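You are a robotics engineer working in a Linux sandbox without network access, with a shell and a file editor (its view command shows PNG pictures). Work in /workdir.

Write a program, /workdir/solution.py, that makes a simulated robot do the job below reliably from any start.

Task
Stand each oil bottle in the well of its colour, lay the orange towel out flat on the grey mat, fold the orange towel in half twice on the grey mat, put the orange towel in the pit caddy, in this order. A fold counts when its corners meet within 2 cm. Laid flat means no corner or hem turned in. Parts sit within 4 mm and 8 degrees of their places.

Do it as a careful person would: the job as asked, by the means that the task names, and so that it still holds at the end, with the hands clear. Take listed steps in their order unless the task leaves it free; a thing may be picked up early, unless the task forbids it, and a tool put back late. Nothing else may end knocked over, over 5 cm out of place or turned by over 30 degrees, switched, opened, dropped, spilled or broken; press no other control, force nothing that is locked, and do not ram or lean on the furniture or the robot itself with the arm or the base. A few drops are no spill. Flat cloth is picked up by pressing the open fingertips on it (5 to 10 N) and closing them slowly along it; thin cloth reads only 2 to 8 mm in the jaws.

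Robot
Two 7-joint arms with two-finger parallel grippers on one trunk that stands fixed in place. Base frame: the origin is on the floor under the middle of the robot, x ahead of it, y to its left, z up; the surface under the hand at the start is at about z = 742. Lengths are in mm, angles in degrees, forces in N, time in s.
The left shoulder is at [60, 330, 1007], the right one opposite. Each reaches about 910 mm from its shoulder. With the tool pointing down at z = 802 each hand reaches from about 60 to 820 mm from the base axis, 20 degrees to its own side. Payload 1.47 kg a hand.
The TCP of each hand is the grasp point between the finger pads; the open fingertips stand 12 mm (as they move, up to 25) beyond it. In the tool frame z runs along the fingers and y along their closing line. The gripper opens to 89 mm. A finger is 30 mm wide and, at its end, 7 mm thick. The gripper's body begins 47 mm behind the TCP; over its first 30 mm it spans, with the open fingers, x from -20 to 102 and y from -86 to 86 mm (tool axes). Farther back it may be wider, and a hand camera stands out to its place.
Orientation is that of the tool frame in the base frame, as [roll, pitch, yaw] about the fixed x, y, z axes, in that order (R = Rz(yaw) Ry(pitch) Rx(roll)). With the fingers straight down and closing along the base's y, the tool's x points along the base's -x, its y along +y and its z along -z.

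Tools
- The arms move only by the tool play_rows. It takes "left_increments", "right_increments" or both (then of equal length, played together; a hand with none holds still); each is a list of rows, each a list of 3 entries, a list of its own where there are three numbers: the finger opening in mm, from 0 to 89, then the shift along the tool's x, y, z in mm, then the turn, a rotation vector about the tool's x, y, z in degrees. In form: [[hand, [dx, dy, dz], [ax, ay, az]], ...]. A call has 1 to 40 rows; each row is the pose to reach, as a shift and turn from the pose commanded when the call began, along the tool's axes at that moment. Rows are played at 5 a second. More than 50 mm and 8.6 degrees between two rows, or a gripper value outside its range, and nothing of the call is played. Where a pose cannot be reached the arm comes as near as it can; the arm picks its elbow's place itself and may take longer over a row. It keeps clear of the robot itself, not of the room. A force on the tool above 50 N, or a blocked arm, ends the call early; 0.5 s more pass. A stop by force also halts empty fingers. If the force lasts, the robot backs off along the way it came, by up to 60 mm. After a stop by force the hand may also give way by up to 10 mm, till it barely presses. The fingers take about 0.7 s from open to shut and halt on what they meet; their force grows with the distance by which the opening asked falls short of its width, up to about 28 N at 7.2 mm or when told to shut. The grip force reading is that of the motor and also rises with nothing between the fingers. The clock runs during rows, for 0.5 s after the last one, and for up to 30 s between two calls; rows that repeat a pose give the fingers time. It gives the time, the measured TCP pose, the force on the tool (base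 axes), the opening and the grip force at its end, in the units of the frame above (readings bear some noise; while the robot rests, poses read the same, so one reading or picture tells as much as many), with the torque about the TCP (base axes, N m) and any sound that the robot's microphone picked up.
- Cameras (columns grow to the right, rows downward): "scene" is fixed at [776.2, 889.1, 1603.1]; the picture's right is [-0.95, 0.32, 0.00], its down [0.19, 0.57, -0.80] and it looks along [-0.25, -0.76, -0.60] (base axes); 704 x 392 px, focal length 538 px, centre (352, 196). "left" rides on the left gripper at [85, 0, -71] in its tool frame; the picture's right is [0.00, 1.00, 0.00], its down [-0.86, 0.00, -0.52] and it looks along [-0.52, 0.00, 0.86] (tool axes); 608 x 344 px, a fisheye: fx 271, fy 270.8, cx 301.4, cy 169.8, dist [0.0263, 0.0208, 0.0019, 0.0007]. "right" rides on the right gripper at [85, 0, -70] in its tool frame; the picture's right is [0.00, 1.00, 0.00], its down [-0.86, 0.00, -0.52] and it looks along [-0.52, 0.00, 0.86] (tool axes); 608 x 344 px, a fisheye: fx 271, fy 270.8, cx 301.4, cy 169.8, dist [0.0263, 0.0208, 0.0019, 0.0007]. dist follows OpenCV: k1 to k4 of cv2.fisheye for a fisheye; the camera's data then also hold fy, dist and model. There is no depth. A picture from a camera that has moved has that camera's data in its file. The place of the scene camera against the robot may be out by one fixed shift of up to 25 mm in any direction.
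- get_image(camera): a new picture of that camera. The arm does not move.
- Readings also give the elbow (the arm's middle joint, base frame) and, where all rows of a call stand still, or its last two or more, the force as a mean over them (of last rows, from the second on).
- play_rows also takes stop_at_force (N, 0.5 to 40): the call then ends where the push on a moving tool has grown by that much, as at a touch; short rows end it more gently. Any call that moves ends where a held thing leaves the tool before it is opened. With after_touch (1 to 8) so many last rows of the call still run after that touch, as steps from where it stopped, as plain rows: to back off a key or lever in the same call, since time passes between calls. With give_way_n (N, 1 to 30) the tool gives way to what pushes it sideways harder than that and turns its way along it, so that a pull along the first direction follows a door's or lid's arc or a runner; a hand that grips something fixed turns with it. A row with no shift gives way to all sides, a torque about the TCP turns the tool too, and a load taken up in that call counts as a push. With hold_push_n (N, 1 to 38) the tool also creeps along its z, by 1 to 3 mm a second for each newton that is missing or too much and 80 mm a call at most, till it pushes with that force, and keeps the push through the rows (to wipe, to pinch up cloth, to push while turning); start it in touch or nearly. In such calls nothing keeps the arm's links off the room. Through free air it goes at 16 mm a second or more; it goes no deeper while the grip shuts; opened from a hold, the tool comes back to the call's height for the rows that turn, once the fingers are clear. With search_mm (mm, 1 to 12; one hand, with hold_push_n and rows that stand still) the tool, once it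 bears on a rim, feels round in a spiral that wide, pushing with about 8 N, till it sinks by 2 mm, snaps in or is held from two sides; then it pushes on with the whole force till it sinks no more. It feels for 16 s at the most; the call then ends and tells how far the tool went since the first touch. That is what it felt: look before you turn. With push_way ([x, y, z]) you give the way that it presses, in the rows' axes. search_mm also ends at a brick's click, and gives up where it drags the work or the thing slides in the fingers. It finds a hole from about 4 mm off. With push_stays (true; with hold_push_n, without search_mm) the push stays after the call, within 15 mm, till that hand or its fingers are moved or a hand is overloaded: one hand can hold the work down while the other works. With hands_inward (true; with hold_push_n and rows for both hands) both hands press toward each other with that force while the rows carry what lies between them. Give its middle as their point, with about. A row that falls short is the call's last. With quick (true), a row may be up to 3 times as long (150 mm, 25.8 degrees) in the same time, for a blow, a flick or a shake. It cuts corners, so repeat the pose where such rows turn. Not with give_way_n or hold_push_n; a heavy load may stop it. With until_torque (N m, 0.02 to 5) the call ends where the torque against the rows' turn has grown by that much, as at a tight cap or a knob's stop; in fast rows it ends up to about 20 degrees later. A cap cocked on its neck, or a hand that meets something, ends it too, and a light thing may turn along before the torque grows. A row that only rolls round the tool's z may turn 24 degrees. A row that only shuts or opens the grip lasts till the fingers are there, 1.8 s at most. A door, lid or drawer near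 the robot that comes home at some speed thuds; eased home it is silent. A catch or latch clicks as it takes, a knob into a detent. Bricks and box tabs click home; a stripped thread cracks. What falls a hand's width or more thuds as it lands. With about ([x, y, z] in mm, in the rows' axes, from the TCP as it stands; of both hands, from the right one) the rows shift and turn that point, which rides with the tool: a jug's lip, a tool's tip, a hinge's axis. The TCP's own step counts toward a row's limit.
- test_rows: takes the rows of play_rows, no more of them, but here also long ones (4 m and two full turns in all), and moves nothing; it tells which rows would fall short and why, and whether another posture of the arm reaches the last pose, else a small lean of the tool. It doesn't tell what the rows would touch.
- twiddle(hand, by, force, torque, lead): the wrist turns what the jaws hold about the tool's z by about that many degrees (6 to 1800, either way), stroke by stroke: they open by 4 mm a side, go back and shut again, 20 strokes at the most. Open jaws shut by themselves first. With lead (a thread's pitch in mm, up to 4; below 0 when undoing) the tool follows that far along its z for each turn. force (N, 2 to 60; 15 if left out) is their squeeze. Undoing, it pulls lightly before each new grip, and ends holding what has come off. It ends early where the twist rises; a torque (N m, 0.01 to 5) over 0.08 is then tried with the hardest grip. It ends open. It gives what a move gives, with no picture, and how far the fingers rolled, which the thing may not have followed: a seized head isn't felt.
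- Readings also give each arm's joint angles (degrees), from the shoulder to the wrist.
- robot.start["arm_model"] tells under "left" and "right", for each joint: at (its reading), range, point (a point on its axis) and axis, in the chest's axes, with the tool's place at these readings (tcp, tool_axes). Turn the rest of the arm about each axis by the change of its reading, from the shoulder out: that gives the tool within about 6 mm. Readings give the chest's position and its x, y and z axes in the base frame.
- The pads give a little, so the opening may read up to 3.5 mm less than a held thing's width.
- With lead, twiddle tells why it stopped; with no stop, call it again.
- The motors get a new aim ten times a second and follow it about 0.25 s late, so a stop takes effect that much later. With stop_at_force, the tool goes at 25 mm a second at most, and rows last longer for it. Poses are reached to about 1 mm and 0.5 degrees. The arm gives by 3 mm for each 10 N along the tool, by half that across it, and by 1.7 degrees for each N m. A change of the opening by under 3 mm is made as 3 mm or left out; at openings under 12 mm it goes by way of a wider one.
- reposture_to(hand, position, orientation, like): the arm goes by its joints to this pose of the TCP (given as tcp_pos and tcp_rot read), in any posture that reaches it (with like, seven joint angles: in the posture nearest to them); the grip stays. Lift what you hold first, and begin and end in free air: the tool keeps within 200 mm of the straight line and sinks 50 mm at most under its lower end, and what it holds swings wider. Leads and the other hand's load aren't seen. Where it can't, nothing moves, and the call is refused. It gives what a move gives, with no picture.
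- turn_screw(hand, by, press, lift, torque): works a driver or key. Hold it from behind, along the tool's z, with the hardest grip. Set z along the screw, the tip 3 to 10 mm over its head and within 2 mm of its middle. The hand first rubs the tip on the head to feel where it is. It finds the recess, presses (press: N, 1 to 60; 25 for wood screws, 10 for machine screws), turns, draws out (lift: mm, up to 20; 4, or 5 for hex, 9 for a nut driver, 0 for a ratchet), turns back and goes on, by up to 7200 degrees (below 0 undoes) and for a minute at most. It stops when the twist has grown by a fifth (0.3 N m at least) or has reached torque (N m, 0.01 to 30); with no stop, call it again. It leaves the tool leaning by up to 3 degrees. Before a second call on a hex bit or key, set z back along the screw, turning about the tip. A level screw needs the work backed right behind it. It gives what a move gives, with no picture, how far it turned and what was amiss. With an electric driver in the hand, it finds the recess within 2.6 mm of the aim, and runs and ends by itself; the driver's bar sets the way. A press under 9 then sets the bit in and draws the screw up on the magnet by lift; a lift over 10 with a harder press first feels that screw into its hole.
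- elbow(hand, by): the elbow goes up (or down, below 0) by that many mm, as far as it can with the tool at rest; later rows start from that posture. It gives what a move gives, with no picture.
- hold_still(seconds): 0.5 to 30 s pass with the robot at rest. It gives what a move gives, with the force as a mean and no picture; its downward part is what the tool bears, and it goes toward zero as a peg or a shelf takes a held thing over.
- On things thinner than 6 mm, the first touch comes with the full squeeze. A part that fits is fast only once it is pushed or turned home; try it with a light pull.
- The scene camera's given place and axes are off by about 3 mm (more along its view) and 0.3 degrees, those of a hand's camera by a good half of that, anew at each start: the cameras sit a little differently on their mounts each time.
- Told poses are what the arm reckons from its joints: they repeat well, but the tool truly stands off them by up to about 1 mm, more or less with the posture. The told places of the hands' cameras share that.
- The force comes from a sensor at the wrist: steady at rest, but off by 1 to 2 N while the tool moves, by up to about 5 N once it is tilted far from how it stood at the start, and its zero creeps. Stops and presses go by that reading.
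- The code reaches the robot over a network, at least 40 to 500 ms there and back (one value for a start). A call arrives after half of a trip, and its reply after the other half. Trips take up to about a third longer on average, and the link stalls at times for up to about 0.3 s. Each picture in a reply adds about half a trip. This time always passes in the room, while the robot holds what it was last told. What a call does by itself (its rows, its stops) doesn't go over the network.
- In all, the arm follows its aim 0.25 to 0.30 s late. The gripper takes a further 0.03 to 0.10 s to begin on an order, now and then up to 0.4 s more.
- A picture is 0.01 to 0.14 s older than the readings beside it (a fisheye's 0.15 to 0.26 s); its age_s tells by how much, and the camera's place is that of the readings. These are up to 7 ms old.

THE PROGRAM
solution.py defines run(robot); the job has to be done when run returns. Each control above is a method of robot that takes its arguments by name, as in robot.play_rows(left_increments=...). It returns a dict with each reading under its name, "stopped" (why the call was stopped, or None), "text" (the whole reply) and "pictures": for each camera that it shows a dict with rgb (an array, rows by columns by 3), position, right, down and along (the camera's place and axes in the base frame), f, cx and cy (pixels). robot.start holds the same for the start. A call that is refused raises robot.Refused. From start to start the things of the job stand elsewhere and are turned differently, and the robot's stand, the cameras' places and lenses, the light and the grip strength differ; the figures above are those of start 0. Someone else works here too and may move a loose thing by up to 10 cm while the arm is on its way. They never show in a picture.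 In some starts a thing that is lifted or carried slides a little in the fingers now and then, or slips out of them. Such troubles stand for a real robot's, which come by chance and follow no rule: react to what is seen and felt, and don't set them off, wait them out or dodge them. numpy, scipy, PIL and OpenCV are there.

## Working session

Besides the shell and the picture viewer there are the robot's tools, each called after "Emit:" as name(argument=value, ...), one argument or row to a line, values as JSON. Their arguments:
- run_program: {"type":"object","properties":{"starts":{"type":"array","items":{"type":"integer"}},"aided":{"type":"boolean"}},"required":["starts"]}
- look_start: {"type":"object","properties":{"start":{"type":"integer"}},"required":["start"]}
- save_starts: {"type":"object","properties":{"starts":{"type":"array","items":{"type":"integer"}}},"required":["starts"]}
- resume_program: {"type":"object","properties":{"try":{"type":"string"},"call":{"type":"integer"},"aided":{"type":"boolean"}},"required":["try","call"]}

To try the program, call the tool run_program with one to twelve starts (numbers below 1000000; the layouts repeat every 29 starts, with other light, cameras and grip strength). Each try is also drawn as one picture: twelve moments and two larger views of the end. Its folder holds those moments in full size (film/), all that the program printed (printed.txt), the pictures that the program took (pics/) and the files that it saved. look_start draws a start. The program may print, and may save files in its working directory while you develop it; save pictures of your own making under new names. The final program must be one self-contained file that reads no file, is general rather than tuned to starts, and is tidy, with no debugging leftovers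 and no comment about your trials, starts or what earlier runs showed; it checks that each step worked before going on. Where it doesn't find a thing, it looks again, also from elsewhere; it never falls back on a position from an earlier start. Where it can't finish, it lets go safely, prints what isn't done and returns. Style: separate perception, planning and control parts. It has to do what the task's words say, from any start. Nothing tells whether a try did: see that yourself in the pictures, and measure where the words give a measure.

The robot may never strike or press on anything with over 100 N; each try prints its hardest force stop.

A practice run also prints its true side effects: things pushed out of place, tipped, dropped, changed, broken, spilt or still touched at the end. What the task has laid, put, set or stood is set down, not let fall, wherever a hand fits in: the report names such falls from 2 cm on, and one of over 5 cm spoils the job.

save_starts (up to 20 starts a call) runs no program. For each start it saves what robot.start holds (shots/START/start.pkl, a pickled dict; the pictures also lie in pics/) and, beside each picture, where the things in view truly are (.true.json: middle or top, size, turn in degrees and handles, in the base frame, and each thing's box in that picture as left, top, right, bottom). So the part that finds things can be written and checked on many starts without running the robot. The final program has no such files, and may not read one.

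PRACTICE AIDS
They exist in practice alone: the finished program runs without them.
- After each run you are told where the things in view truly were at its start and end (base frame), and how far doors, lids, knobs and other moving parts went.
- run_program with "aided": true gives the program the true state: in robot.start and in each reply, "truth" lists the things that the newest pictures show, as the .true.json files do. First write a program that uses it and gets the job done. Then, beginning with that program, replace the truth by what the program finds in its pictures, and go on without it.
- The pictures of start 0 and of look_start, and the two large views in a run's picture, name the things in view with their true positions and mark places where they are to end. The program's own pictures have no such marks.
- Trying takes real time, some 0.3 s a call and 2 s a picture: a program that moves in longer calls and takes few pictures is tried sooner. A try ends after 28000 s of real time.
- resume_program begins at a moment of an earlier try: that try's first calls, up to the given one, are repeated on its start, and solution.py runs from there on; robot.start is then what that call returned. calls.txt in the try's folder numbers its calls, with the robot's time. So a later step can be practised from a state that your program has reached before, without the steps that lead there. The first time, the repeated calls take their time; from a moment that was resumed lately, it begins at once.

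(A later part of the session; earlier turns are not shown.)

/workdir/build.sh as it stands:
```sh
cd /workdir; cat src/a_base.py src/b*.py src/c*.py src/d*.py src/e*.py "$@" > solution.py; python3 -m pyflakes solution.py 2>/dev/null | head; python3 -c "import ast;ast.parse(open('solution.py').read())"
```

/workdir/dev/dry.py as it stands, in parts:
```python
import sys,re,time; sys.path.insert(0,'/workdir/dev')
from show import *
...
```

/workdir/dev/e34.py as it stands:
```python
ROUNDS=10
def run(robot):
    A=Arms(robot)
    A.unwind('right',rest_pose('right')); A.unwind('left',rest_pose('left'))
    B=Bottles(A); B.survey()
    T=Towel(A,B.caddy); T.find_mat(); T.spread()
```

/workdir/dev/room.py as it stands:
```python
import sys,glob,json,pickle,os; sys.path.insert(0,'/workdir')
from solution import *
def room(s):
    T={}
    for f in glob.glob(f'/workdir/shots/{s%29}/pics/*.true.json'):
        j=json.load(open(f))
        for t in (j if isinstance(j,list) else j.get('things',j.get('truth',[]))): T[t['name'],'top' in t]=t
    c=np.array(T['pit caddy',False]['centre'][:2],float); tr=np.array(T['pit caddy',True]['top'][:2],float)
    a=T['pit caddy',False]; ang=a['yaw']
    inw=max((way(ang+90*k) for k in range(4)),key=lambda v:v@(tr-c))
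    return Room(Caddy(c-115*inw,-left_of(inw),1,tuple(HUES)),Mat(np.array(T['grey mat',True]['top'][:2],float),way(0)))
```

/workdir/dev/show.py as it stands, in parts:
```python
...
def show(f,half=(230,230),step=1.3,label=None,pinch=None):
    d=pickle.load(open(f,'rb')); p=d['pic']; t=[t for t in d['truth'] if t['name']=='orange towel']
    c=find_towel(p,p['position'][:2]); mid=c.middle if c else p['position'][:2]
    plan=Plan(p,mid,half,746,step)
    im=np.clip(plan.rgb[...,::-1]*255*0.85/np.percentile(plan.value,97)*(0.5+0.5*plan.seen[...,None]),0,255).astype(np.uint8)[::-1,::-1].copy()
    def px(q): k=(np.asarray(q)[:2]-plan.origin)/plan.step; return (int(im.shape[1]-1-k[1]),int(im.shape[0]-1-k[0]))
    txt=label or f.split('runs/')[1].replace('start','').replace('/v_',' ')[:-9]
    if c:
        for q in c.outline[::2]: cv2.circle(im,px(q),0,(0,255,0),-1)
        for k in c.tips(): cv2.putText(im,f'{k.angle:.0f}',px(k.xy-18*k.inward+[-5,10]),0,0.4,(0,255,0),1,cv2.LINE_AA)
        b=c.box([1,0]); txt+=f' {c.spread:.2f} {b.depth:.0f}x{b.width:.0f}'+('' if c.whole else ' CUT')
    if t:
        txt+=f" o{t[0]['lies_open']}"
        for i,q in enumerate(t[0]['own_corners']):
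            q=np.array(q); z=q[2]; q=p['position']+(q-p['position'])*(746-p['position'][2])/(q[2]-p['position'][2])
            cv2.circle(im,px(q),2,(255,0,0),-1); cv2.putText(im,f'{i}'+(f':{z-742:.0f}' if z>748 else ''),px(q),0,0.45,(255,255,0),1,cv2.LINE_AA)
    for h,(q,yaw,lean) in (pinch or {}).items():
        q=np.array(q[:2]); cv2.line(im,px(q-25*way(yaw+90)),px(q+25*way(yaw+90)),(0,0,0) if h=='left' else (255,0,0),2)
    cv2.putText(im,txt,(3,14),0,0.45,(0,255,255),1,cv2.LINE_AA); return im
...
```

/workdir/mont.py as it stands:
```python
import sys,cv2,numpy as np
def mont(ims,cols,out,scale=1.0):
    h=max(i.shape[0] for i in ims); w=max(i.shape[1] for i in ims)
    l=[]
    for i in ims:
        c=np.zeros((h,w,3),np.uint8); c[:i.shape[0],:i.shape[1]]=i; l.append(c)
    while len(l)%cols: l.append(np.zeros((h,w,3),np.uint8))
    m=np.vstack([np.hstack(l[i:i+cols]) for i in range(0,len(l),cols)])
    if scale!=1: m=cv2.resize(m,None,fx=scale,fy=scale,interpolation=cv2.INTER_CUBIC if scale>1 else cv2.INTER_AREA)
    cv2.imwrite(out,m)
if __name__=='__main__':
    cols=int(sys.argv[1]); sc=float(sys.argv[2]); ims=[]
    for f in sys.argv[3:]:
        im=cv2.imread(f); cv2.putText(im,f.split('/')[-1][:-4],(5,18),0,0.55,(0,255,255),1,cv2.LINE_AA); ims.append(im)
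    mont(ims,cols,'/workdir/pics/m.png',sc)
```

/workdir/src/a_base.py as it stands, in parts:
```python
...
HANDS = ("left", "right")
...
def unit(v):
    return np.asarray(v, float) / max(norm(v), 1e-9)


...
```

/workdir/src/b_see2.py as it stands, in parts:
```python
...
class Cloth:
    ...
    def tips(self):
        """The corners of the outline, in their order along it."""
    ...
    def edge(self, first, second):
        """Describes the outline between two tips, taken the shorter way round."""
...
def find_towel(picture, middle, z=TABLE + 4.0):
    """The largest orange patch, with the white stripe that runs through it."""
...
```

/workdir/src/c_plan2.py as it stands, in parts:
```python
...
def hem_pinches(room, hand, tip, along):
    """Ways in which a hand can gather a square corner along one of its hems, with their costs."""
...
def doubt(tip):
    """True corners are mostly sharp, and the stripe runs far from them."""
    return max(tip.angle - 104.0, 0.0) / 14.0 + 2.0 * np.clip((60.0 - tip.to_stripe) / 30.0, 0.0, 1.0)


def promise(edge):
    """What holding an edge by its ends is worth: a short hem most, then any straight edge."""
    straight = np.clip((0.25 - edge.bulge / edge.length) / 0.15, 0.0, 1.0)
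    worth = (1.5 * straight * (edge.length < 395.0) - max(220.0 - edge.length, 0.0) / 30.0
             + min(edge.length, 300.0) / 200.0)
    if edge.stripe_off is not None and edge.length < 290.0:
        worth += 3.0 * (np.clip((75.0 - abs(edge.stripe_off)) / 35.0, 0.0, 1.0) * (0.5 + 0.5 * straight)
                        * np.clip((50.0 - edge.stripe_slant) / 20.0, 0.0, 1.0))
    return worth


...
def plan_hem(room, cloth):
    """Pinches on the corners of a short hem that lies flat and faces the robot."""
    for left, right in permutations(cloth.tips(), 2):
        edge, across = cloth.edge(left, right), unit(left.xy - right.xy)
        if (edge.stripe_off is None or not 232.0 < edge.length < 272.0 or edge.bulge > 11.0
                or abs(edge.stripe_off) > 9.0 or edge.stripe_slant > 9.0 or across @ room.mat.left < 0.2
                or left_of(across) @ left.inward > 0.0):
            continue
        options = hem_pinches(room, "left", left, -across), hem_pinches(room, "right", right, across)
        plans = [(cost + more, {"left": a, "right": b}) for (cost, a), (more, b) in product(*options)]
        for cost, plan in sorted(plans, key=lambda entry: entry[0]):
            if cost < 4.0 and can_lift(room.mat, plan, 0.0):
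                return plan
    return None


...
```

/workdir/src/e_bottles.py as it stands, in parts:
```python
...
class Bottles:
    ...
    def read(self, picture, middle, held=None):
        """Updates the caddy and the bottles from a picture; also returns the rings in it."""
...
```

View /workdir/pics/m.png

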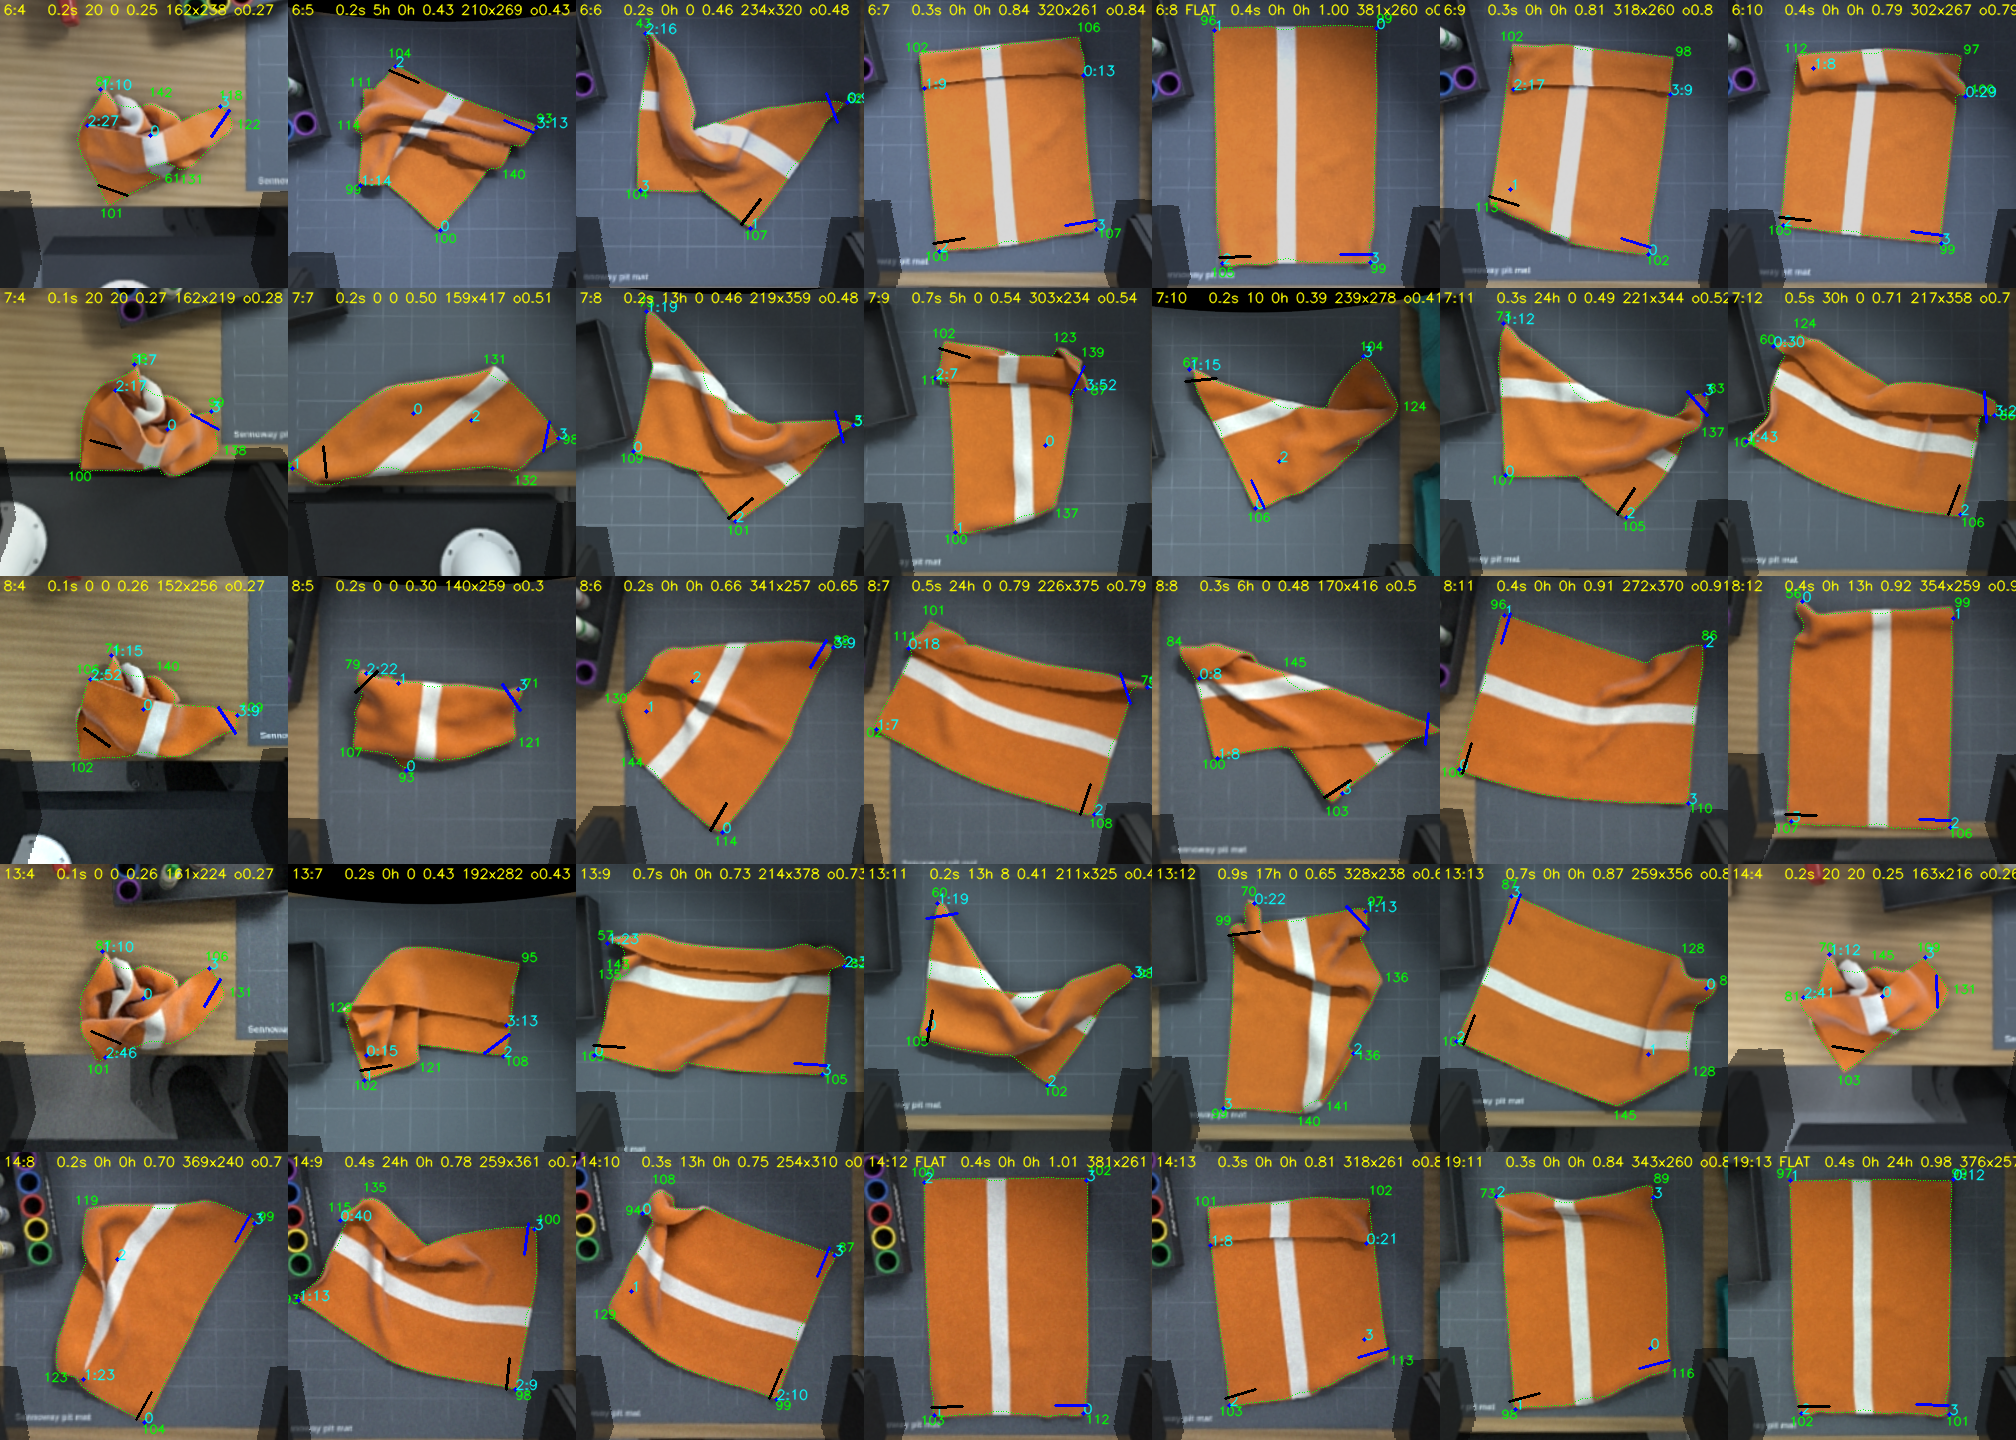

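```bash
cd /tmp; cat > /tmp/t.py <<'E'
import sys,re,time; sys.path.insert(0,'/workdir/dev')
from show import *
from room import room
for a in '6:7,8,9,10 8:12 12:5 14:11,12,13,15 19:11,12,13 22:7'.split():
    s,ns=a.split(':'); R=room(int(s))
    for n in ns.split(','):
        f=glob.glob(f'/workdir/runs/033_start{s}/v_{int(n):02d}_*')[0]; p=pickle.load(open(f,'rb'))['pic']
        c=find_towel(p,p['position'][:2]); T=sorted([t for t in c.tips() if t.angle<120],key=lambda t:t.xy[0])[:2]; T.sort(key=lambda t:-t.xy[1])
        e=c.edge(*T); ac=unit(T[0].xy-T[1].xy)
        print(s,n,[None if v is None else round(v,1) for v in e],[round(t.angle) for t in T],[round(min([x[0] for x in hem_pinches(R,h,t,a)] or [99]),1) for h,t,a in zip(HANDS,T,(-ac,ac))],bool(plan_hem(R,c)))
E
python3 /tmp/t.py
```

```text
6 7 [252.3, np.float64(7.2), np.float64(-14.3), np.float64(1.9)] [100, 107] [0.0, 0.0] False
6 8 [232.3, np.float64(6.4), np.float64(-15.9), np.float64(2.2)] [105, 99] [0.0, 0.0] False
6 9 [259.7, np.float64(20.5), np.float64(-9.9), np.float64(12.1)] [113, 102] [0.0, 0.0] False
6 10 [251.0, np.float64(3.1), np.float64(-15.5), np.float64(1.0)] [105, 99] [0.0, 0.0] False
8 12 [252.0, np.float64(5.3), np.float64(16.3), np.float64(2.8)] [107, 106] [0.0, 0.8] False
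12 5 [253.1, np.float64(4.9), np.float64(-16.4), np.float64(1.6)] [106, 104] [0.0, 0.0] False
14 11 [255.9, np.float64(8.0), np.float64(-15.9), np.float64(0.7)] [103, 103] [0.0, 0.0] False
14 12 [237.3, np.float64(5.6), np.float64(-12.9), np.float64(1.3)] [103, 112] [0.0, 0.0] False
14 13 [259.8, np.float64(20.8), np.float64(-20.1), np.float64(11.3)] [103, 113] [0.0, 0.0] False
14 15 [252.4, np.float64(3.7), np.float64(-15.0), np.float64(1.3)] [101, 104] [0.0, 0.0] False
19 11 [252.6, np.float64(18.8), np.float64(-16.9), np.float64(11.5)] [98, 116] [0.1, 0.2] False
19 12 [253.5, np.float64(6.2), np.float64(-16.6), np.float64(1.8)] [104, 95] [0.3, 0.0] False
19 13 [228.1, np.float64(5.8), np.float64(-15.0), np.float64(3.6)] [102, 101] [0.0, 0.7] False
22 7 [267.4, np.float64(3.8), None, None] [107, 113] [0.0, 0.0] False
```

```bash
cd /workdir; python3 - <<'E'
c=open('src/c_plan2.py').read()
c=c.replace("not 232.0 < edge.length < 272.0 or edge.bulge > 11.0","not 222.0 < edge.length < 270.0 or edge.bulge > 12.0").replace("abs(edge.stripe_off) > 9.0 or edge.stripe_slant > 9.0","abs(edge.stripe_off) > 28.0 or edge.stripe_slant > 8.0")
c=c.replace("max(tip.angle - 104.0, 0.0) / 14.0","max(tip.angle - 108.0, 0.0) / 8.0").replace("(75.0 - abs(edge.stripe_off)) / 35.0","(80.0 - abs(edge.stripe_off)) / 35.0")
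open('src/c_plan2.py','w').write(c)
E
sh build.sh dev/e34.py dev/hook.py
```

```text
(no output)
```

Emit:
run_program(
  starts=[6,7,8,10,13,14,17,19,22],
  aided=true,
)

```text
start 6: the program ran to its end; ended at 169 s after 69 calls; force stops 0; side effects: none; picture: runs/039_start6/film.png
truly, at the start (base frame, mm): pit caddy middle [679.0, 182.0, 761.0], turned -75.0 degrees; green capped oil middle [643.0, 115.0, 793.0], turned -75.0 degrees; yellow capped oil middle [614.0, 223.0, 792.0], turned -75.0 degrees; red capped oil middle [684.0, 155.0, 793.0], turned -75.0 degrees; blue capped oil middle [628.0, 169.0, 793.0], turned -75.0 degrees; purple capped oil middle [670.0, 209.0, 792.0], turned -75.0 degrees; orange towel middle [347.0, 299.0, 761.0], its own corners [[356.0, 289.0, 743.0], [429.0, 367.0, 752.0], [374.0, 385.0, 769.0], [402.0, 175.0, 743.0]], 27% lying open; grey mat top [515.0, -105.0, 741.0], turned 90.0 degrees; pit caddy top [698.0, 187.0, 745.0], turned 105.0 degrees; red tape gun middle [674.0, 452.0, 769.0], turned 10.0 degrees
truly, at the end (base frame, mm): pit caddy middle [679.0, 182.0, 761.0], turned -75.0 degrees; green capped oil middle [643.0, 115.0, 793.0], turned -75.0 degrees; yellow capped oil middle [614.0, 223.0, 792.0], turned -75.0 degrees; red capped oil middle [684.0, 155.0, 793.0], turned -75.0 degrees; blue capped oil middle [628.0, 169.0, 793.0], turned -75.0 degrees; purple capped oil middle [670.0, 209.0, 792.0], turned -75.0 degrees; orange towel middle [493.0, -100.0, 745.0], its own corners [[306.0, -215.0, 744.0], [305.0, 20.0, 744.0], [678.0, 30.0, 744.0], [676.0, -227.0, 747.0]], 100% lying open; grey mat top [515.0, -105.0, 741.0], turned 90.0 degrees; pit caddy top [698.0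, 187.0, 745.0], turned 105.0 degrees; red tape gun middle [674.0, 452.0, 769.0], turned 10.0 degrees; brown spares carton right bottom flap middle [549.0, 615.0, 744.0], turned to -0.0 degrees (shut 90.0, open 0.0); brown spares carton back bottom flap middle [545.0, 645.0, 751.0], turned to 0.0 degrees (shut 90.0, open 0.0); brown spares carton right wall middle [632.0, 615.0, 744.0], turned to 2.0 degrees (shut 90.0, open 0.0); brown spares carton back wall middle [632.0, 645.0, 751.0], turned to 178.0 degrees (shut 90.0, open 0.0); brown spares carton right top flap middle [714.0, 615.0, 744.0], turned to -0.0 degrees (shut 90.0, open 0.0)
truly, parts that move: brown spares carton right bottom flap turns from 90 (shut) to 0 (open) degrees: -0 at the start, -0 to -0 on the way, -0 at the end; brown spares carton back bottom flap turns from 90 (shut) to 0 (open) degrees: 0 at the start, 0 to 0 on the way, 0 at the end; brown spares carton right wall turns from 90 (shut) to 0 (open) degrees: 2 at the start, 2 to 2 on the way, 2 at the end; brown spares carton back wall turns from 90 (shut) to 0 (open) degrees: 178 at the start, 178 to 178 on the way, 178 at the end; brown spares carton right top flap turns from 90 (shut) to 0 (open) degrees: -0 at the start, -0 to -0 on the way, -0 at the end
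[4] 0.26 x3(6,6) 213; [5] 0.53 2h3h(8,8) 197; [6] 0.77 1h0h(6,8)H 192; [7] 1.00 FLAT

start 7: the program ran to its end; ended at 153 s after 69 calls; force stops 0; side effects: none; picture: runs/039_start7/film.png
truly, at the start (base frame, mm): pit caddy middle [524.0, 37.0, 761.0], turned -166.0 degrees; green capped oil middle [457.0, 74.0, 792.0], turned -166.0 degrees; yellow capped oil middle [566.0, 101.0, 792.0], turned -166.0 degrees; red capped oil middle [496.0, 32.0, 793.0], turned -166.0 degrees; blue capped oil middle [512.0, 87.0, 792.0], turned -166.0 degrees; purple capped oil middle [551.0, 46.0, 793.0], turned -166.0 degrees; orange towel middle [243.0, 109.0, 760.0], its own corners [[240.0, 72.0, 743.0], [345.0, 126.0, 749.0], [304.0, 156.0, 759.0], [268.0, 2.0, 743.0]], 28% lying open; grey mat top [465.0, -255.0, 741.0], turned 90.0 degrees; pit caddy top [529.0, 17.0, 745.0], turned 14.0 degrees; red tape gun middle [624.0, 302.0, 769.0], turned 10.0 degrees; brown spares carton right bottom flap middle [499.0, 465.0, 744.0], turned to -0.0 degrees (shut 90.0, open 0.0); brown spares carton back bottom flap middle [495.0, 495.0, 751.0], turned to 0.0 degrees (shut 90.0, open 0.0)
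truly, at the end (base frame, mm): pit caddy middle [524.0, 37.0, 761.0], turned -166.0 degrees; green capped oil middle [457.0, 74.0, 792.0], turned -166.0 degrees; yellow capped oil middle [566.0, 101.0, 792.0], turned -166.0 degrees; red capped oil middle [496.0, 32.0, 793.0], turned -166.0 degrees; blue capped oil middle [512.0, 87.0, 792.0], turned -166.0 degrees; purple capped oil middle [551.0, 46.0, 793.0], turned -166.0 degrees; orange towel middle [442.0, -271.0, 745.0], its own corners [[260.0, -395.0, 744.0], [249.0, -157.0, 744.0], [623.0, -135.0, 747.0], [633.0, -393.0, 749.0]], 100% lying open; grey mat top [465.0, -255.0, 741.0], turned 90.0 degrees; pit caddy top [529.0, 17.0, 745.0], turned 14.0 degrees; brown spares carton right bottom flap middle [499.0, 465.0, 744.0], turned to -0.0 degrees (shut 90.0, open 0.0); brown spares carton back bottom flap middle [495.0, 495.0, 751.0], turned to 0.0 degrees (shut 90.0, open 0.0); brown spares carton right wall middle [582.0, 465.0, 744.0], turned to 2.0 degrees (shut 90.0, open 0.0); brown spares carton back wall middle [582.0, 495.0, 751.0], turned to 178.0 degrees (shut 90.0, open 0.0); red tape gun middle [624.0, 302.0, 769.0], turned 10.0 degrees; brown spares carton right top flap middle [664.0, 465.0, 744.0], turned to -0.0 degrees (shut 90.0, open 0.0); brown spares carton back top flap middle [668.0, 495.0, 751.0], turned to 0.0 degrees (shut 90.0, open 0.0)
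truly, parts that move: brown spares carton right bottom flap turns from 90 (shut) to 0 (open) degrees: -0 at the start, -0 to -0 on the way, -0 at the end; brown spares carton back bottom flap turns from 90 (shut) to 0 (open) degrees: 0 at the start, 0 to 0 on the way, 0 at the end; brown spares carton right wall turns from 90 (shut) to 0 (open) degrees: 2 at the start, 2 to 2 on the way, 2 at the end; brown spares carton back wall turns from 90 (shut) to 0 (open) degrees: 178 at the start, 178 to 178 on the way, 178 at the end; brown spares carton back top flap turns from 90 (shut) to 0 (open) degrees: 0 at the start, 0 to 0 on the way, 0 at the end; brown spares carton front bottom flap turns from 90 (shut) to 0 (open) degrees: 0 at the start, 0 to 0 on the way, 0 at the end; brown spares carton right top flap turns from 90 (shut) to 0 (open) degrees: -0 at the start, -0 to -0 on the way, -0 at the end
[4] 0.27 x3(11,4) 168; [5] 0.27 2h3h(3,8) 194; [6] 0.70 1h0h(6,4)H 193; [7] 0.99 FLAT

start 8: the program ran to its end; ended at 177 s after 69 calls; force stops 0; side effects: none; picture: runs/039_start8/film.png
truly, at the start (base frame, mm): pit caddy middle [716.0, 80.0, 761.0], turned -100.0 degrees; green capped oil middle [655.0, 34.0, 793.0], turned -100.0 degrees; yellow capped oil middle [674.0, 144.0, 792.0], turned -100.0 degrees; red capped oil middle [709.0, 53.0, 793.0], turned -100.0 degrees; blue capped oil middle [664.0, 89.0, 792.0], turned -100.0 degrees; purple capped oil middle [719.0, 108.0, 792.0], turned -100.0 degrees; orange towel middle [318.0, 158.0, 761.0], its own corners [[328.0, 154.0, 743.0], [415.0, 205.0, 757.0], [381.0, 230.0, 794.0], [320.0, 6.0, 751.0]], 27% lying open; grey mat top [515.0, -255.0, 741.0], turned 90.0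 degrees; pit caddy top [735.0, 76.0, 745.0], turned 80.0 degrees; red tape gun middle [674.0, 302.0, 769.0], turned 10.0 degrees; brown spares carton right bottom flap middle [549.0, 465.0, 744.0], turned to -0.0 degrees (shut 90.0, open 0.0); brown spares carton back bottom flap middle [545.0, 495.0, 751.0], turned to 0.0 degrees (shut 90.0, open 0.0)
truly, at the end (base frame, mm): pit caddy middle [716.0, 80.0, 761.0], turned -100.0 degrees; green capped oil middle [655.0, 34.0, 793.0], turned -100.0 degrees; yellow capped oil middle [674.0, 144.0, 792.0], turned -100.0 degrees; red capped oil middle [709.0, 53.0, 793.0], turned -100.0 degrees; blue capped oil middle [664.0, 89.0, 792.0], turned -100.0 degrees; purple capped oil middle [719.0, 108.0, 792.0], turned -100.0 degrees; orange towel middle [491.0, -184.0, 745.0], its own corners [[306.0, -310.0, 744.0], [303.0, -65.0, 744.0], [677.0, -53.0, 744.0], [678.0, -311.0, 749.0]], 100% lying open; grey mat top [515.0, -255.0, 741.0], turned 90.0 degrees; pit caddy top [735.0, 76.0, 745.0], turned 80.0 degrees; brown spares carton right bottom flap middle [549.0, 465.0, 744.0], turned to -0.0 degrees (shut 90.0, open 0.0); brown spares carton back bottom flap middle [545.0, 495.0, 751.0], turned to 0.0 degrees (shut 90.0, open 0.0); brown spares carton right wall middle [632.0, 465.0, 744.0], turned to 2.0 degrees (shut 90.0, open 0.0); brown spares carton back wall middle [632.0, 495.0, 751.0], turned to 178.0 degrees (shut 90.0, open 0.0); red tape gun middle [674.0, 302.0, 769.0], turned 10.0 degrees; brown spares carton right top flap middle [714.0, 465.0, 744.0], turned to -0.0 degrees (shut 90.0, open 0.0); brown spares carton back top flap middle [718.0, 495.0, 751.0], turned to 0.0 degrees (shut 90.0, open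 0.0)
truly, parts that move: brown spares carton right bottom flap turns from 90 (shut) to 0 (open) degrees: -0 at the start, -0 to -0 on the way, -0 at the end; brown spares carton back bottom flap turns from 90 (shut) to 0 (open) degrees: 0 at the start, 0 to 0 on the way, 0 at the end; brown spares carton right wall turns from 90 (shut) to 0 (open) degrees: 2 at the start, 2 to 2 on the way, 2 at the end; brown spares carton back wall turns from 90 (shut) to 0 (open) degrees: 178 at the start, 178 to 178 on the way, 178 at the end; brown spares carton back top flap turns from 90 (shut) to 0 (open) degrees: 0 at the start, 0 to 0 on the way, 0 at the end; brown spares carton front bottom flap turns from 90 (shut) to 0 (open) degrees: 0 at the start, 0 to 0 on the way, 0 at the end; brown spares carton right top flap turns from 90 (shut) to 0 (open) degrees: -0 at the start, -0 to -0 on the way, -0 at the end
[4] 0.26 x3(11,2) 212; [5] 0.31 23h(4,4) 183; [6] 0.69 1h0h(4,6)H 180; [7] 1.00 FLAT

start 10: the program ran to its end; ended at 170 s after 69 calls; force stops 0; side effects: none; picture: runs/039_start10/film.png
truly, at the start (base frame, mm): pit caddy middle [575.0, 100.0, 761.0], turned 179.0 degrees; green capped oil middle [520.0, 154.0, 792.0], turned 179.0 degrees; yellow capped oil middle [632.0, 151.0, 792.0], turned 179.0 degrees; red capped oil middle [547.0, 103.0, 792.0], turned 179.0 degrees; blue capped oil middle [576.0, 152.0, 792.0], turned 179.0 degrees; purple capped oil middle [603.0, 102.0, 792.0], turned 179.0 degrees; orange towel middle [346.0, 224.0, 760.0], its own corners [[354.0, 209.0, 743.0], [449.0, 251.0, 744.0], [270.0, 304.0, 748.0], [353.0, 107.0, 782.0]], 27% lying open; grey mat top [515.0, -205.0, 741.0], turned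 90.0 degrees; pit caddy top [574.0, 80.0, 745.0], turned -1.0 degrees; red tape gun middle [674.0, 352.0, 769.0], turned 10.0 degrees
truly, at the end (base frame, mm): pit caddy middle [575.0, 100.0, 761.0], turned 179.0 degrees; green capped oil middle [520.0, 154.0, 792.0], turned 179.0 degrees; yellow capped oil middle [632.0, 151.0, 792.0], turned 179.0 degrees; red capped oil middle [547.0, 103.0, 792.0], turned 179.0 degrees; blue capped oil middle [576.0, 152.0, 792.0], turned 179.0 degrees; purple capped oil middle [603.0, 102.0, 792.0], turned 179.0 degrees; orange towel middle [489.0, -188.0, 745.0], its own corners [[305.0, -316.0, 744.0], [299.0, -77.0, 744.0], [672.0, -51.0, 744.0], [678.0, -308.0, 744.0]], 100% lying open; grey mat top [515.0, -205.0, 741.0], turned 90.0 degrees; pit caddy top [574.0, 80.0, 745.0], turned -1.0 degrees; brown spares carton right bottom flap middle [549.0, 515.0, 744.0], turned to -0.0 degrees (shut 90.0, open 0.0); brown spares carton back bottom flap middle [545.0, 545.0, 751.0], turned to 0.0 degrees (shut 90.0, open 0.0); red tape gun middle [674.0, 352.0, 769.0], turned 10.0 degrees; brown spares carton right wall middle [632.0, 515.0, 744.0], turned to 2.0 degrees (shut 90.0, open 0.0); brown spares carton back wall middle [632.0, 545.0, 751.0], turned to 178.0 degrees (shut 90.0, open 0.0); brown spares carton right top flap middle [714.0, 515.0, 744.0], turned to -0.0 degrees (shut 90.0, open 0.0); brown spares carton back top flap middle [718.0, 545.0, 751.0], turned to 0.0 degrees (shut 90.0, open 0.0)
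truly, parts that move: brown spares carton right bottom flap turns from 90 (shut) to 0 (open) degrees: -0 at the start, -0 to -0 on the way, -0 at the end; brown spares carton back bottom flap turns from 90 (shut) to 0 (open) degrees: 0 at the start, 0 to 0 on the way, 0 at the end; brown spares carton right wall turns from 90 (shut) to 0 (open) degrees: 2 at the start, 2 to 2 on the way, 2 at the end; brown spares carton back wall turns from 90 (shut) to 0 (open) degrees: 178 at the start, 178 to 178 on the way, 178 at the end; brown spares carton back top flap turns from 90 (shut) to 0 (open) degrees: 0 at the start, 0 to 0 on the way, 0 at the end; brown spares carton front bottom flap turns from 90 (shut) to 0 (open) degrees: 0 at the start, 0 to 0 on the way, 0 at the end; brown spares carton right top flap turns from 90 (shut) to 0 (open) degrees: -0 at the start, -0 to -0 on the way, -0 at the end
[4] 0.26 2h3(8,6) 189; [5] 0.61 2h3h(8,7) 183; [6] 0.71 1h0h(6,6)H 194; [7] 0.99 FLAT

start 13: the program ran to its end; ended at 355 s after 145 calls; force stops 0; side effects: none; picture: runs/039_start13/film.png
truly, at the start (base frame, mm): pit caddy middle [679.0, 99.0, 761.0], turned -176.0 degrees; green capped oil middle [620.0, 148.0, 792.0], turned -176.0 degrees; yellow capped oil middle [731.0, 155.0, 792.0], turned -176.0 degrees; red capped oil middle [651.0, 100.0, 793.0], turned -176.0 degrees; blue capped oil middle [676.0, 151.0, 792.0], turned -176.0 degrees; purple capped oil middle [707.0, 104.0, 792.0], turned -176.0 degrees; orange towel middle [420.0, 191.0, 763.0], its own corners [[433.0, 185.0, 743.0], [510.0, 250.0, 752.0], [355.0, 242.0, 788.0], [482.0, 80.0, 743.0]], 27% lying open; grey mat top [615.0, -205.0, 741.0], turned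 90.0 degrees; pit caddy top [681.0, 79.0, 745.0], turned 4.0 degrees; brown spares carton right bottom flap middle [649.0, 515.0, 744.0], turned to -0.0 degrees (shut 90.0, open 0.0); brown spares carton back bottom flap middle [645.0, 545.0, 751.0], turned to 0.0 degrees (shut 90.0, open 0.0); red tape gun middle [774.0, 352.0, 769.0], turned 10.0 degrees; brown spares carton right wall middle [732.0, 515.0, 744.0], turned to 2.0 degrees (shut 90.0, open 0.0); brown spares carton back wall middle [732.0, 545.0, 751.0], turned to 178.0 degrees (shut 90.0, open 0.0)
truly, at the end (base frame, mm): pit caddy middle [679.0, 99.0, 761.0], turned -176.0 degrees; green capped oil middle [620.0, 148.0, 792.0], turned -176.0 degrees; yellow capped oil middle [731.0, 155.0, 792.0], turned -176.0 degrees; red capped oil middle [651.0, 100.0, 793.0], turned -176.0 degrees; blue capped oil middle [676.0, 151.0, 792.0], turned -176.0 degrees; purple capped oil middle [707.0, 104.0, 792.0], turned -176.0 degrees; orange towel middle [583.0, -259.0, 745.0], its own corners [[659.0, -55.0, 745.0], [413.0, -107.0, 744.0], [505.0, -455.0, 744.0], [754.0, -407.0, 744.0]], 99% lying open; grey mat top [615.0, -205.0, 741.0], turned 90.0 degrees; pit caddy top [681.0, 79.0, 745.0], turned 4.0 degrees; brown spares carton right bottom flap middle [649.0, 515.0, 744.0], turned to -0.0 degrees (shut 90.0, open 0.0); brown spares carton back bottom flap middle [645.0, 545.0, 751.0], turned to 0.0 degrees (shut 90.0, open 0.0); brown spares carton right wall middle [732.0, 515.0, 744.0], turned to 2.0 degrees (shut 90.0, open 0.0); brown spares carton back wall middle [732.0, 545.0, 751.0], turned to 178.0 degrees (shut 90.0, open 0.0); red tape gun middle [774.0, 352.0, 769.0], turned 10.0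 degrees
truly, parts that move: brown spares carton right bottom flap turns from 90 (shut) to 0 (open) degrees: -0 at the start, -0 to -0 on the way, -0 at the end; brown spares carton back bottom flap turns from 90 (shut) to 0 (open) degrees: 0 at the start, 0 to 0 on the way, 0 at the end; brown spares carton right wall turns from 90 (shut) to 0 (open) degrees: 2 at the start, 2 to 2 on the way, 2 at the end; brown spares carton back wall turns from 90 (shut) to 0 (open) degrees: 178 at the start, 178 to 178 on the way, 178 at the end
[4] 0.26 23h(16,5) 167; [5] 0.31 03(8,7) 156; [6] 0.28 0h3(6,8) 341; [7] 0.77 0h1(11,5) 147; [8] 0.60 2h1h(4,10) 244; [9] 0.63 3h2(6,8) 141; [10] 0.74 0h3h(4,6) 320; [11] 0.98 FLAT

start 14: the program ran to its end; ended at 130 s after 50 calls; force stops 0; side effects: none; picture: runs/039_start14/film.png
truly, at the start (base frame, mm): pit caddy middle [647.0, 188.0, 761.0], turned 9.0 degrees; green capped oil middle [710.0, 145.0, 793.0], turned 9.0 degrees; yellow capped oil middle [600.0, 128.0, 793.0], turned 9.0 degrees; red capped oil middle [675.0, 190.0, 793.0], turned 9.0 degrees; blue capped oil middle [655.0, 136.0, 793.0], turned 9.0 degrees; purple capped oil middle [619.0, 181.0, 793.0], turned 9.0 degrees; orange towel middle [390.0, 329.0, 763.0], its own corners [[399.0, 315.0, 743.0], [466.0, 399.0, 754.0], [402.0, 430.0, 783.0], [462.0, 247.0, 743.0]], 26% lying open; grey mat top [565.0, -105.0, 741.0], turned 90.0 degrees; pit caddy top [644.0, 207.0, 745.0], turned -171.0 degrees
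truly, at the end (base frame, mm): pit caddy middle [647.0, 188.0, 761.0], turned 9.0 degrees; green capped oil middle [710.0, 145.0, 793.0], turned 9.0 degrees; yellow capped oil middle [600.0, 128.0, 793.0], turned 9.0 degrees; red capped oil middle [675.0, 190.0, 793.0], turned 9.0 degrees; blue capped oil middle [655.0, 136.0, 793.0], turned 9.0 degrees; purple capped oil middle [619.0, 181.0, 793.0], turned 9.0 degrees; orange towel middle [539.0, -114.0, 745.0], its own corners [[349.0, -234.0, 744.0], [355.0, 11.0, 745.0], [726.0, 14.0, 744.0], [723.0, -245.0, 744.0]], 99% lying open; grey mat top [565.0, -105.0, 741.0], turned 90.0 degrees; pit caddy top [644.0, 207.0, 745.0], turned -171.0 degrees; red tape gun middle [724.0, 452.0, 769.0], turned 10.0 degrees; brown spares carton right bottom flap middle [599.0, 615.0, 744.0], turned to -0.0 degrees (shut 90.0, open 0.0); brown spares carton back bottom flap middle [595.0, 645.0, 751.0], turned to 0.0 degrees (shut 90.0, open 0.0); brown spares carton right wall middle [682.0, 615.0, 744.0], turned to 2.0 degrees (shut 90.0, open 0.0); brown spares carton back wall middle [682.0, 645.0, 751.0], turned to 178.0 degrees (shut 90.0, open 0.0)
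truly, parts that move: brown spares carton right bottom flap turns from 90 (shut) to 0 (open) degrees: -0 at the start, -0 to -0 on the way, -0 at the end; brown spares carton back bottom flap turns from 90 (shut) to 0 (open) degrees: 0 at the start, 0 to 0 on the way, 0 at the end; brown spares carton right wall turns from 90 (shut) to 0 (open) degrees: 2 at the start, 2 to 2 on the way, 2 at the end; brown spares carton back wall turns from 90 (shut) to 0 (open) degrees: 178 at the start, 178 to 178 on the way, 178 at the end
[4] 0.25 xx(12,8) 199; [5] 0.53 1h0h(7,8)H 193; [6] 1.01 FLAT

start 17: the program ran to its end; ended at 149 s after 69 calls; force stops 0; side effects: none; picture: runs/039_start17/film.png
truly, at the start (base frame, mm): pit caddy middle [724.0, 194.0, 760.0], turned -91.0 degrees; green capped oil middle [672.0, 139.0, 791.0], turned -91.0 degrees; yellow capped oil middle [673.0, 251.0, 791.0], turned -91.0 degrees; red capped oil middle [722.0, 166.0, 791.0], turned -91.0 degrees; blue capped oil middle [672.0, 195.0, 791.0], turned -91.0 degrees; purple capped oil middle [723.0, 222.0, 791.0], turned -91.0 degrees; orange towel middle [380.0, 258.0, 760.0], its own corners [[400.0, 236.0, 743.0], [464.0, 327.0, 749.0], [303.0, 271.0, 774.0], [424.0, 118.0, 750.0]], 28% lying open; grey mat top [565.0, -155.0, 741.0], turned 90.0 degrees; pit caddy top [744.0, 194.0, 744.0], turned 89.0 degrees
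truly, at the end (base frame, mm): pit caddy middle [724.0, 194.0, 760.0], turned -91.0 degrees; green capped oil middle [672.0, 139.0, 791.0], turned -91.0 degrees; yellow capped oil middle [673.0, 251.0, 791.0], turned -91.0 degrees; red capped oil middle [722.0, 166.0, 791.0], turned -91.0 degrees; blue capped oil middle [672.0, 195.0, 791.0], turned -91.0 degrees; purple capped oil middle [723.0, 222.0, 791.0], turned -91.0 degrees; orange towel middle [536.0, -82.0, 745.0], its own corners [[347.0, -202.0, 744.0], [350.0, 36.0, 744.0], [723.0, 43.0, 744.0], [717.0, -212.0, 744.0]], 99% lying open; grey mat top [565.0, -155.0, 741.0], turned 90.0 degrees; pit caddy top [744.0, 194.0, 744.0], turned 89.0 degrees; brown spares carton right bottom flap middle [599.0, 565.0, 744.0], turned to -0.0 degrees (shut 90.0, open 0.0); red tape gun middle [724.0, 402.0, 769.0], turned 10.0 degrees; brown spares carton back bottom flap middle [595.0, 595.0, 751.0], turned to 0.0 degrees (shut 90.0, open 0.0); brown spares carton right wall middle [682.0, 565.0, 744.0], turned to 2.0 degrees (shut 90.0, open 0.0); brown spares carton back wall middle [682.0, 595.0, 751.0], turned to 178.0 degrees (shut 90.0, open 0.0); brown spares carton right top flap middle [764.0, 565.0, 744.0], turned to -0.0 degrees (shut 90.0, open 0.0)
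truly, parts that move: brown spares carton right bottom flap turns from 90 (shut) to 0 (open) degrees: -0 at the start, -0 to -0 on the way, -0 at the end; brown spares carton back bottom flap turns from 90 (shut) to 0 (open) degrees: 0 at the start, 0 to 0 on the way, 0 at the end; brown spares carton right wall turns from 90 (shut) to 0 (open) degrees: 2 at the start, 2 to 2 on the way, 2 at the end; brown spares carton back wall turns from 90 (shut) to 0 (open) degrees: 178 at the start, 178 to 178 on the way, 178 at the end; brown spares carton right top flap turns from 90 (shut) to 0 (open) degrees: -0 at the start, -0 to -0 on the way, -0 at the end
[4] 0.27 x3h(10,7) 247; [5] 0.46 2h3h(7,7) 176; [6] 0.71 1h0h(7,8)H 193; [7] 1.00 FLAT

start 19: the program ran to its end; ended at 165 s after 70 calls; force stops 1, the hardest at 50 N; side effects: none; picture: runs/039_start19/film.png
truly, at the start (base frame, mm): pit caddy middle [545.0, -20.0, 761.0], turned -175.0 degrees; green capped oil middle [485.0, 26.0, 792.0], turned -175.0 degrees; yellow capped oil middle [596.0, 37.0, 792.0], turned -175.0 degrees; red capped oil middle [517.0, -21.0, 793.0], turned -175.0 degrees; blue capped oil middle [540.0, 32.0, 792.0], turned -175.0 degrees; purple capped oil middle [573.0, -15.0, 793.0], turned -175.0 degrees; orange towel middle [307.0, 91.0, 760.0], its own corners [[322.0, 84.0, 743.0], [397.0, 156.0, 743.0], [344.0, 165.0, 775.0], [330.0, -63.0, 759.0]], 29% lying open; grey mat top [465.0, -305.0, 741.0], turned 90.0 degrees; pit caddy top [547.0, -40.0, 745.0], turned 5.0 degrees; red tape gun middle [624.0, 252.0, 769.0], turned 10.0 degrees; brown spares carton right bottom flap middle [499.0, 415.0, 744.0], turned to -0.0 degrees (shut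 90.0, open 0.0); brown spares carton back bottom flap middle [495.0, 445.0, 751.0], turned to 0.0 degrees (shut 90.0, open 0.0); brown spares carton right wall middle [582.0, 415.0, 744.0], turned to 2.0 degrees (shut 90.0, open 0.0); brown spares carton back wall middle [582.0, 445.0, 751.0], turned to 178.0 degrees (shut 90.0, open 0.0)
truly, at the end (base frame, mm): pit caddy middle [545.0, -20.0, 761.0], turned -175.0 degrees; green capped oil middle [485.0, 26.0, 792.0], turned -175.0 degrees; yellow capped oil middle [596.0, 37.0, 792.0], turned -175.0 degrees; red capped oil middle [517.0, -21.0, 793.0], turned -175.0 degrees; blue capped oil middle [540.0, 32.0, 792.0], turned -175.0 degrees; purple capped oil middle [573.0, -15.0, 793.0], turned -175.0 degrees; orange towel middle [442.0, -330.0, 745.0], its own corners [[632.0, -454.0, 746.0], [625.0, -196.0, 747.0], [252.0, -215.0, 747.0], [260.0, -455.0, 745.0]], 99% lying open; grey mat top [465.0, -305.0, 741.0], turned 90.0 degrees; pit caddy top [547.0, -40.0, 745.0], turned 5.0 degrees; brown spares carton back bottom flap middle [495.0, 445.0, 751.0], turned to 0.0 degrees (shut 90.0, open 0.0); brown spares carton right bottom flap middle [499.0, 415.0, 744.0], turned to -0.0 degrees (shut 90.0, open 0.0); brown spares carton back wall middle [582.0, 445.0, 751.0], turned to 178.0 degrees (shut 90.0, open 0.0); brown spares carton right wall middle [582.0, 415.0, 744.0], turned to 2.0 degrees (shut 90.0, open 0.0); brown spares carton back top flap middle [668.0, 445.0, 751.0], turned to 0.0 degrees (shut 90.0, open 0.0); red tape gun middle [624.0, 252.0, 769.0], turned 10.0 degrees; brown spares carton right top flap middle [664.0, 415.0, 744.0], turned to -0.0 degrees (shut 90.0, open 0.0)
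truly, parts that move: brown spares carton right bottom flap turns from 90 (shut) to 0 (open) degrees: -0 at the start, -0 to -0 on the way, -0 at the end; brown spares carton back bottom flap turns from 90 (shut) to 0 (open) degrees: 0 at the start, 0 to 0 on the way, 0 at the end; brown spares carton right wall turns from 90 (shut) to 0 (open) degrees: 2 at the start, 2 to 2 on the way, 2 at the end; brown spares carton back wall turns from 90 (shut) to 0 (open) degrees: 178 at the start, 178 to 178 on the way, 178 at the end; brown spares carton back top flap turns from 90 (shut) to 0 (open) degrees: 0 at the start, 0 to 0 on the way, 0 at the end; brown spares carton right top flap turns from 90 (shut) to 0 (open) degrees: -0 at the start, -0 to -0 on the way, -0 at the end; brown spares carton front bottom flap turns from 90 (shut) to 0 (open) degrees: 0 at the start, 0 to 0 on the way, 0 at the end
[4] 0.28 xh3(12,8) 247; [5] 0.70 10h(6,7) 204; [6] 0.73 2h3h(6,4)H 179; [7] 0.97 FLAT

start 22: the program ran to its end; ended at 410 s after 172 calls; force stops 0; side effects: none; picture: runs/039_start22/film.png
truly, at the start (base frame, mm): pit caddy middle [695.0, 163.0, 761.0], turned -98.0 degrees; green capped oil middle [636.0, 114.0, 793.0], turned -98.0 degrees; yellow capped oil middle [651.0, 225.0, 792.0], turned -98.0 degrees; red capped oil middle [690.0, 135.0, 793.0], turned -98.0 degrees; blue capped oil middle [644.0, 170.0, 792.0], turned -98.0 degrees; purple capped oil middle [697.0, 191.0, 792.0], turned -98.0 degrees; orange towel middle [337.0, 214.0, 760.0], its own corners [[363.0, 166.0, 743.0], [410.0, 290.0, 751.0], [264.0, 244.0, 756.0], [424.0, 136.0, 743.0]], 25% lying open; grey mat top [565.0, -155.0, 741.0], turned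 90.0 degrees; pit caddy top [715.0, 160.0, 745.0], turned 82.0 degrees
truly, at the end (base frame, mm): pit caddy middle [695.0, 163.0, 761.0], turned -98.0 degrees; green capped oil middle [636.0, 114.0, 793.0], turned -98.0 degrees; yellow capped oil middle [651.0, 225.0, 792.0], turned -98.0 degrees; red capped oil middle [690.0, 135.0, 793.0], turned -98.0 degrees; blue capped oil middle [644.0, 170.0, 792.0], turned -98.0 degrees; purple capped oil middle [697.0, 191.0, 792.0], turned -98.0 degrees; orange towel middle [534.0, -104.0, 745.0], its own corners [[722.0, 25.0, 744.0], [717.0, -234.0, 744.0], [343.0, -215.0, 744.0], [346.0, 10.0, 744.0]], 98% lying open; grey mat top [565.0, -155.0, 741.0], turned 90.0 degrees; pit caddy top [715.0, 160.0, 745.0], turned 82.0 degrees; brown spares carton right bottom flap middle [600.0, 565.0, 744.0], turned to -0.0 degrees (shut 90.0, open 0.0); red tape gun middle [724.0, 402.0, 769.0], turned 10.0 degrees; brown spares carton back bottom flap middle [596.0, 595.0, 751.0], turned to 0.0 degrees (shut 90.0, open 0.0); brown spares carton right wall middle [682.0, 565.0, 744.0], turned to 2.0 degrees (shut 90.0, open 0.0); brown spares carton back wall middle [682.0, 595.0, 751.0], turned to 178.0 degrees (shut 90.0, open 0.0); brown spares carton right top flap middle [764.0, 565.0, 744.0], turned to -0.0 degrees (shut 90.0, open 0.0)
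truly, parts that move: brown spares carton right bottom flap turns from 90 (shut) to 0 (open) degrees: -0 at the start, -0 to -0 on the way, -0 at the end; brown spares carton back bottom flap turns from 90 (shut) to 0 (open) degrees: 0 at the start, 0 to 0 on the way, 0 at the end; brown spares carton right wall turns from 90 (shut) to 0 (open) degrees: 2 at the start, 2 to 2 on the way, 2 at the end; brown spares carton back wall turns from 90 (shut) to 0 (open) degrees: 178 at the start, 178 to 178 on the way, 178 at the end; brown spares carton right top flap turns from 90 (shut) to 0 (open) degrees: -0 at the start, -0 to -0 on the way, -0 at the end
[4] 0.23 2x missed; [5] 0.28 13(6,6) 363; [6] 0.57 10(4,4) 179; [7] 0.37 3hxh(4,8) 248; [8] 0.60 32h(11,6)SLIP; [9] 0.66 31(4,8) 401; [10] 0.46 2h1(8,11) 326; [11] 0.40 0h1(8,8) 153; [12] 0.80 3h2h(8,5)H 180; [13] 0.99 FLAT
```

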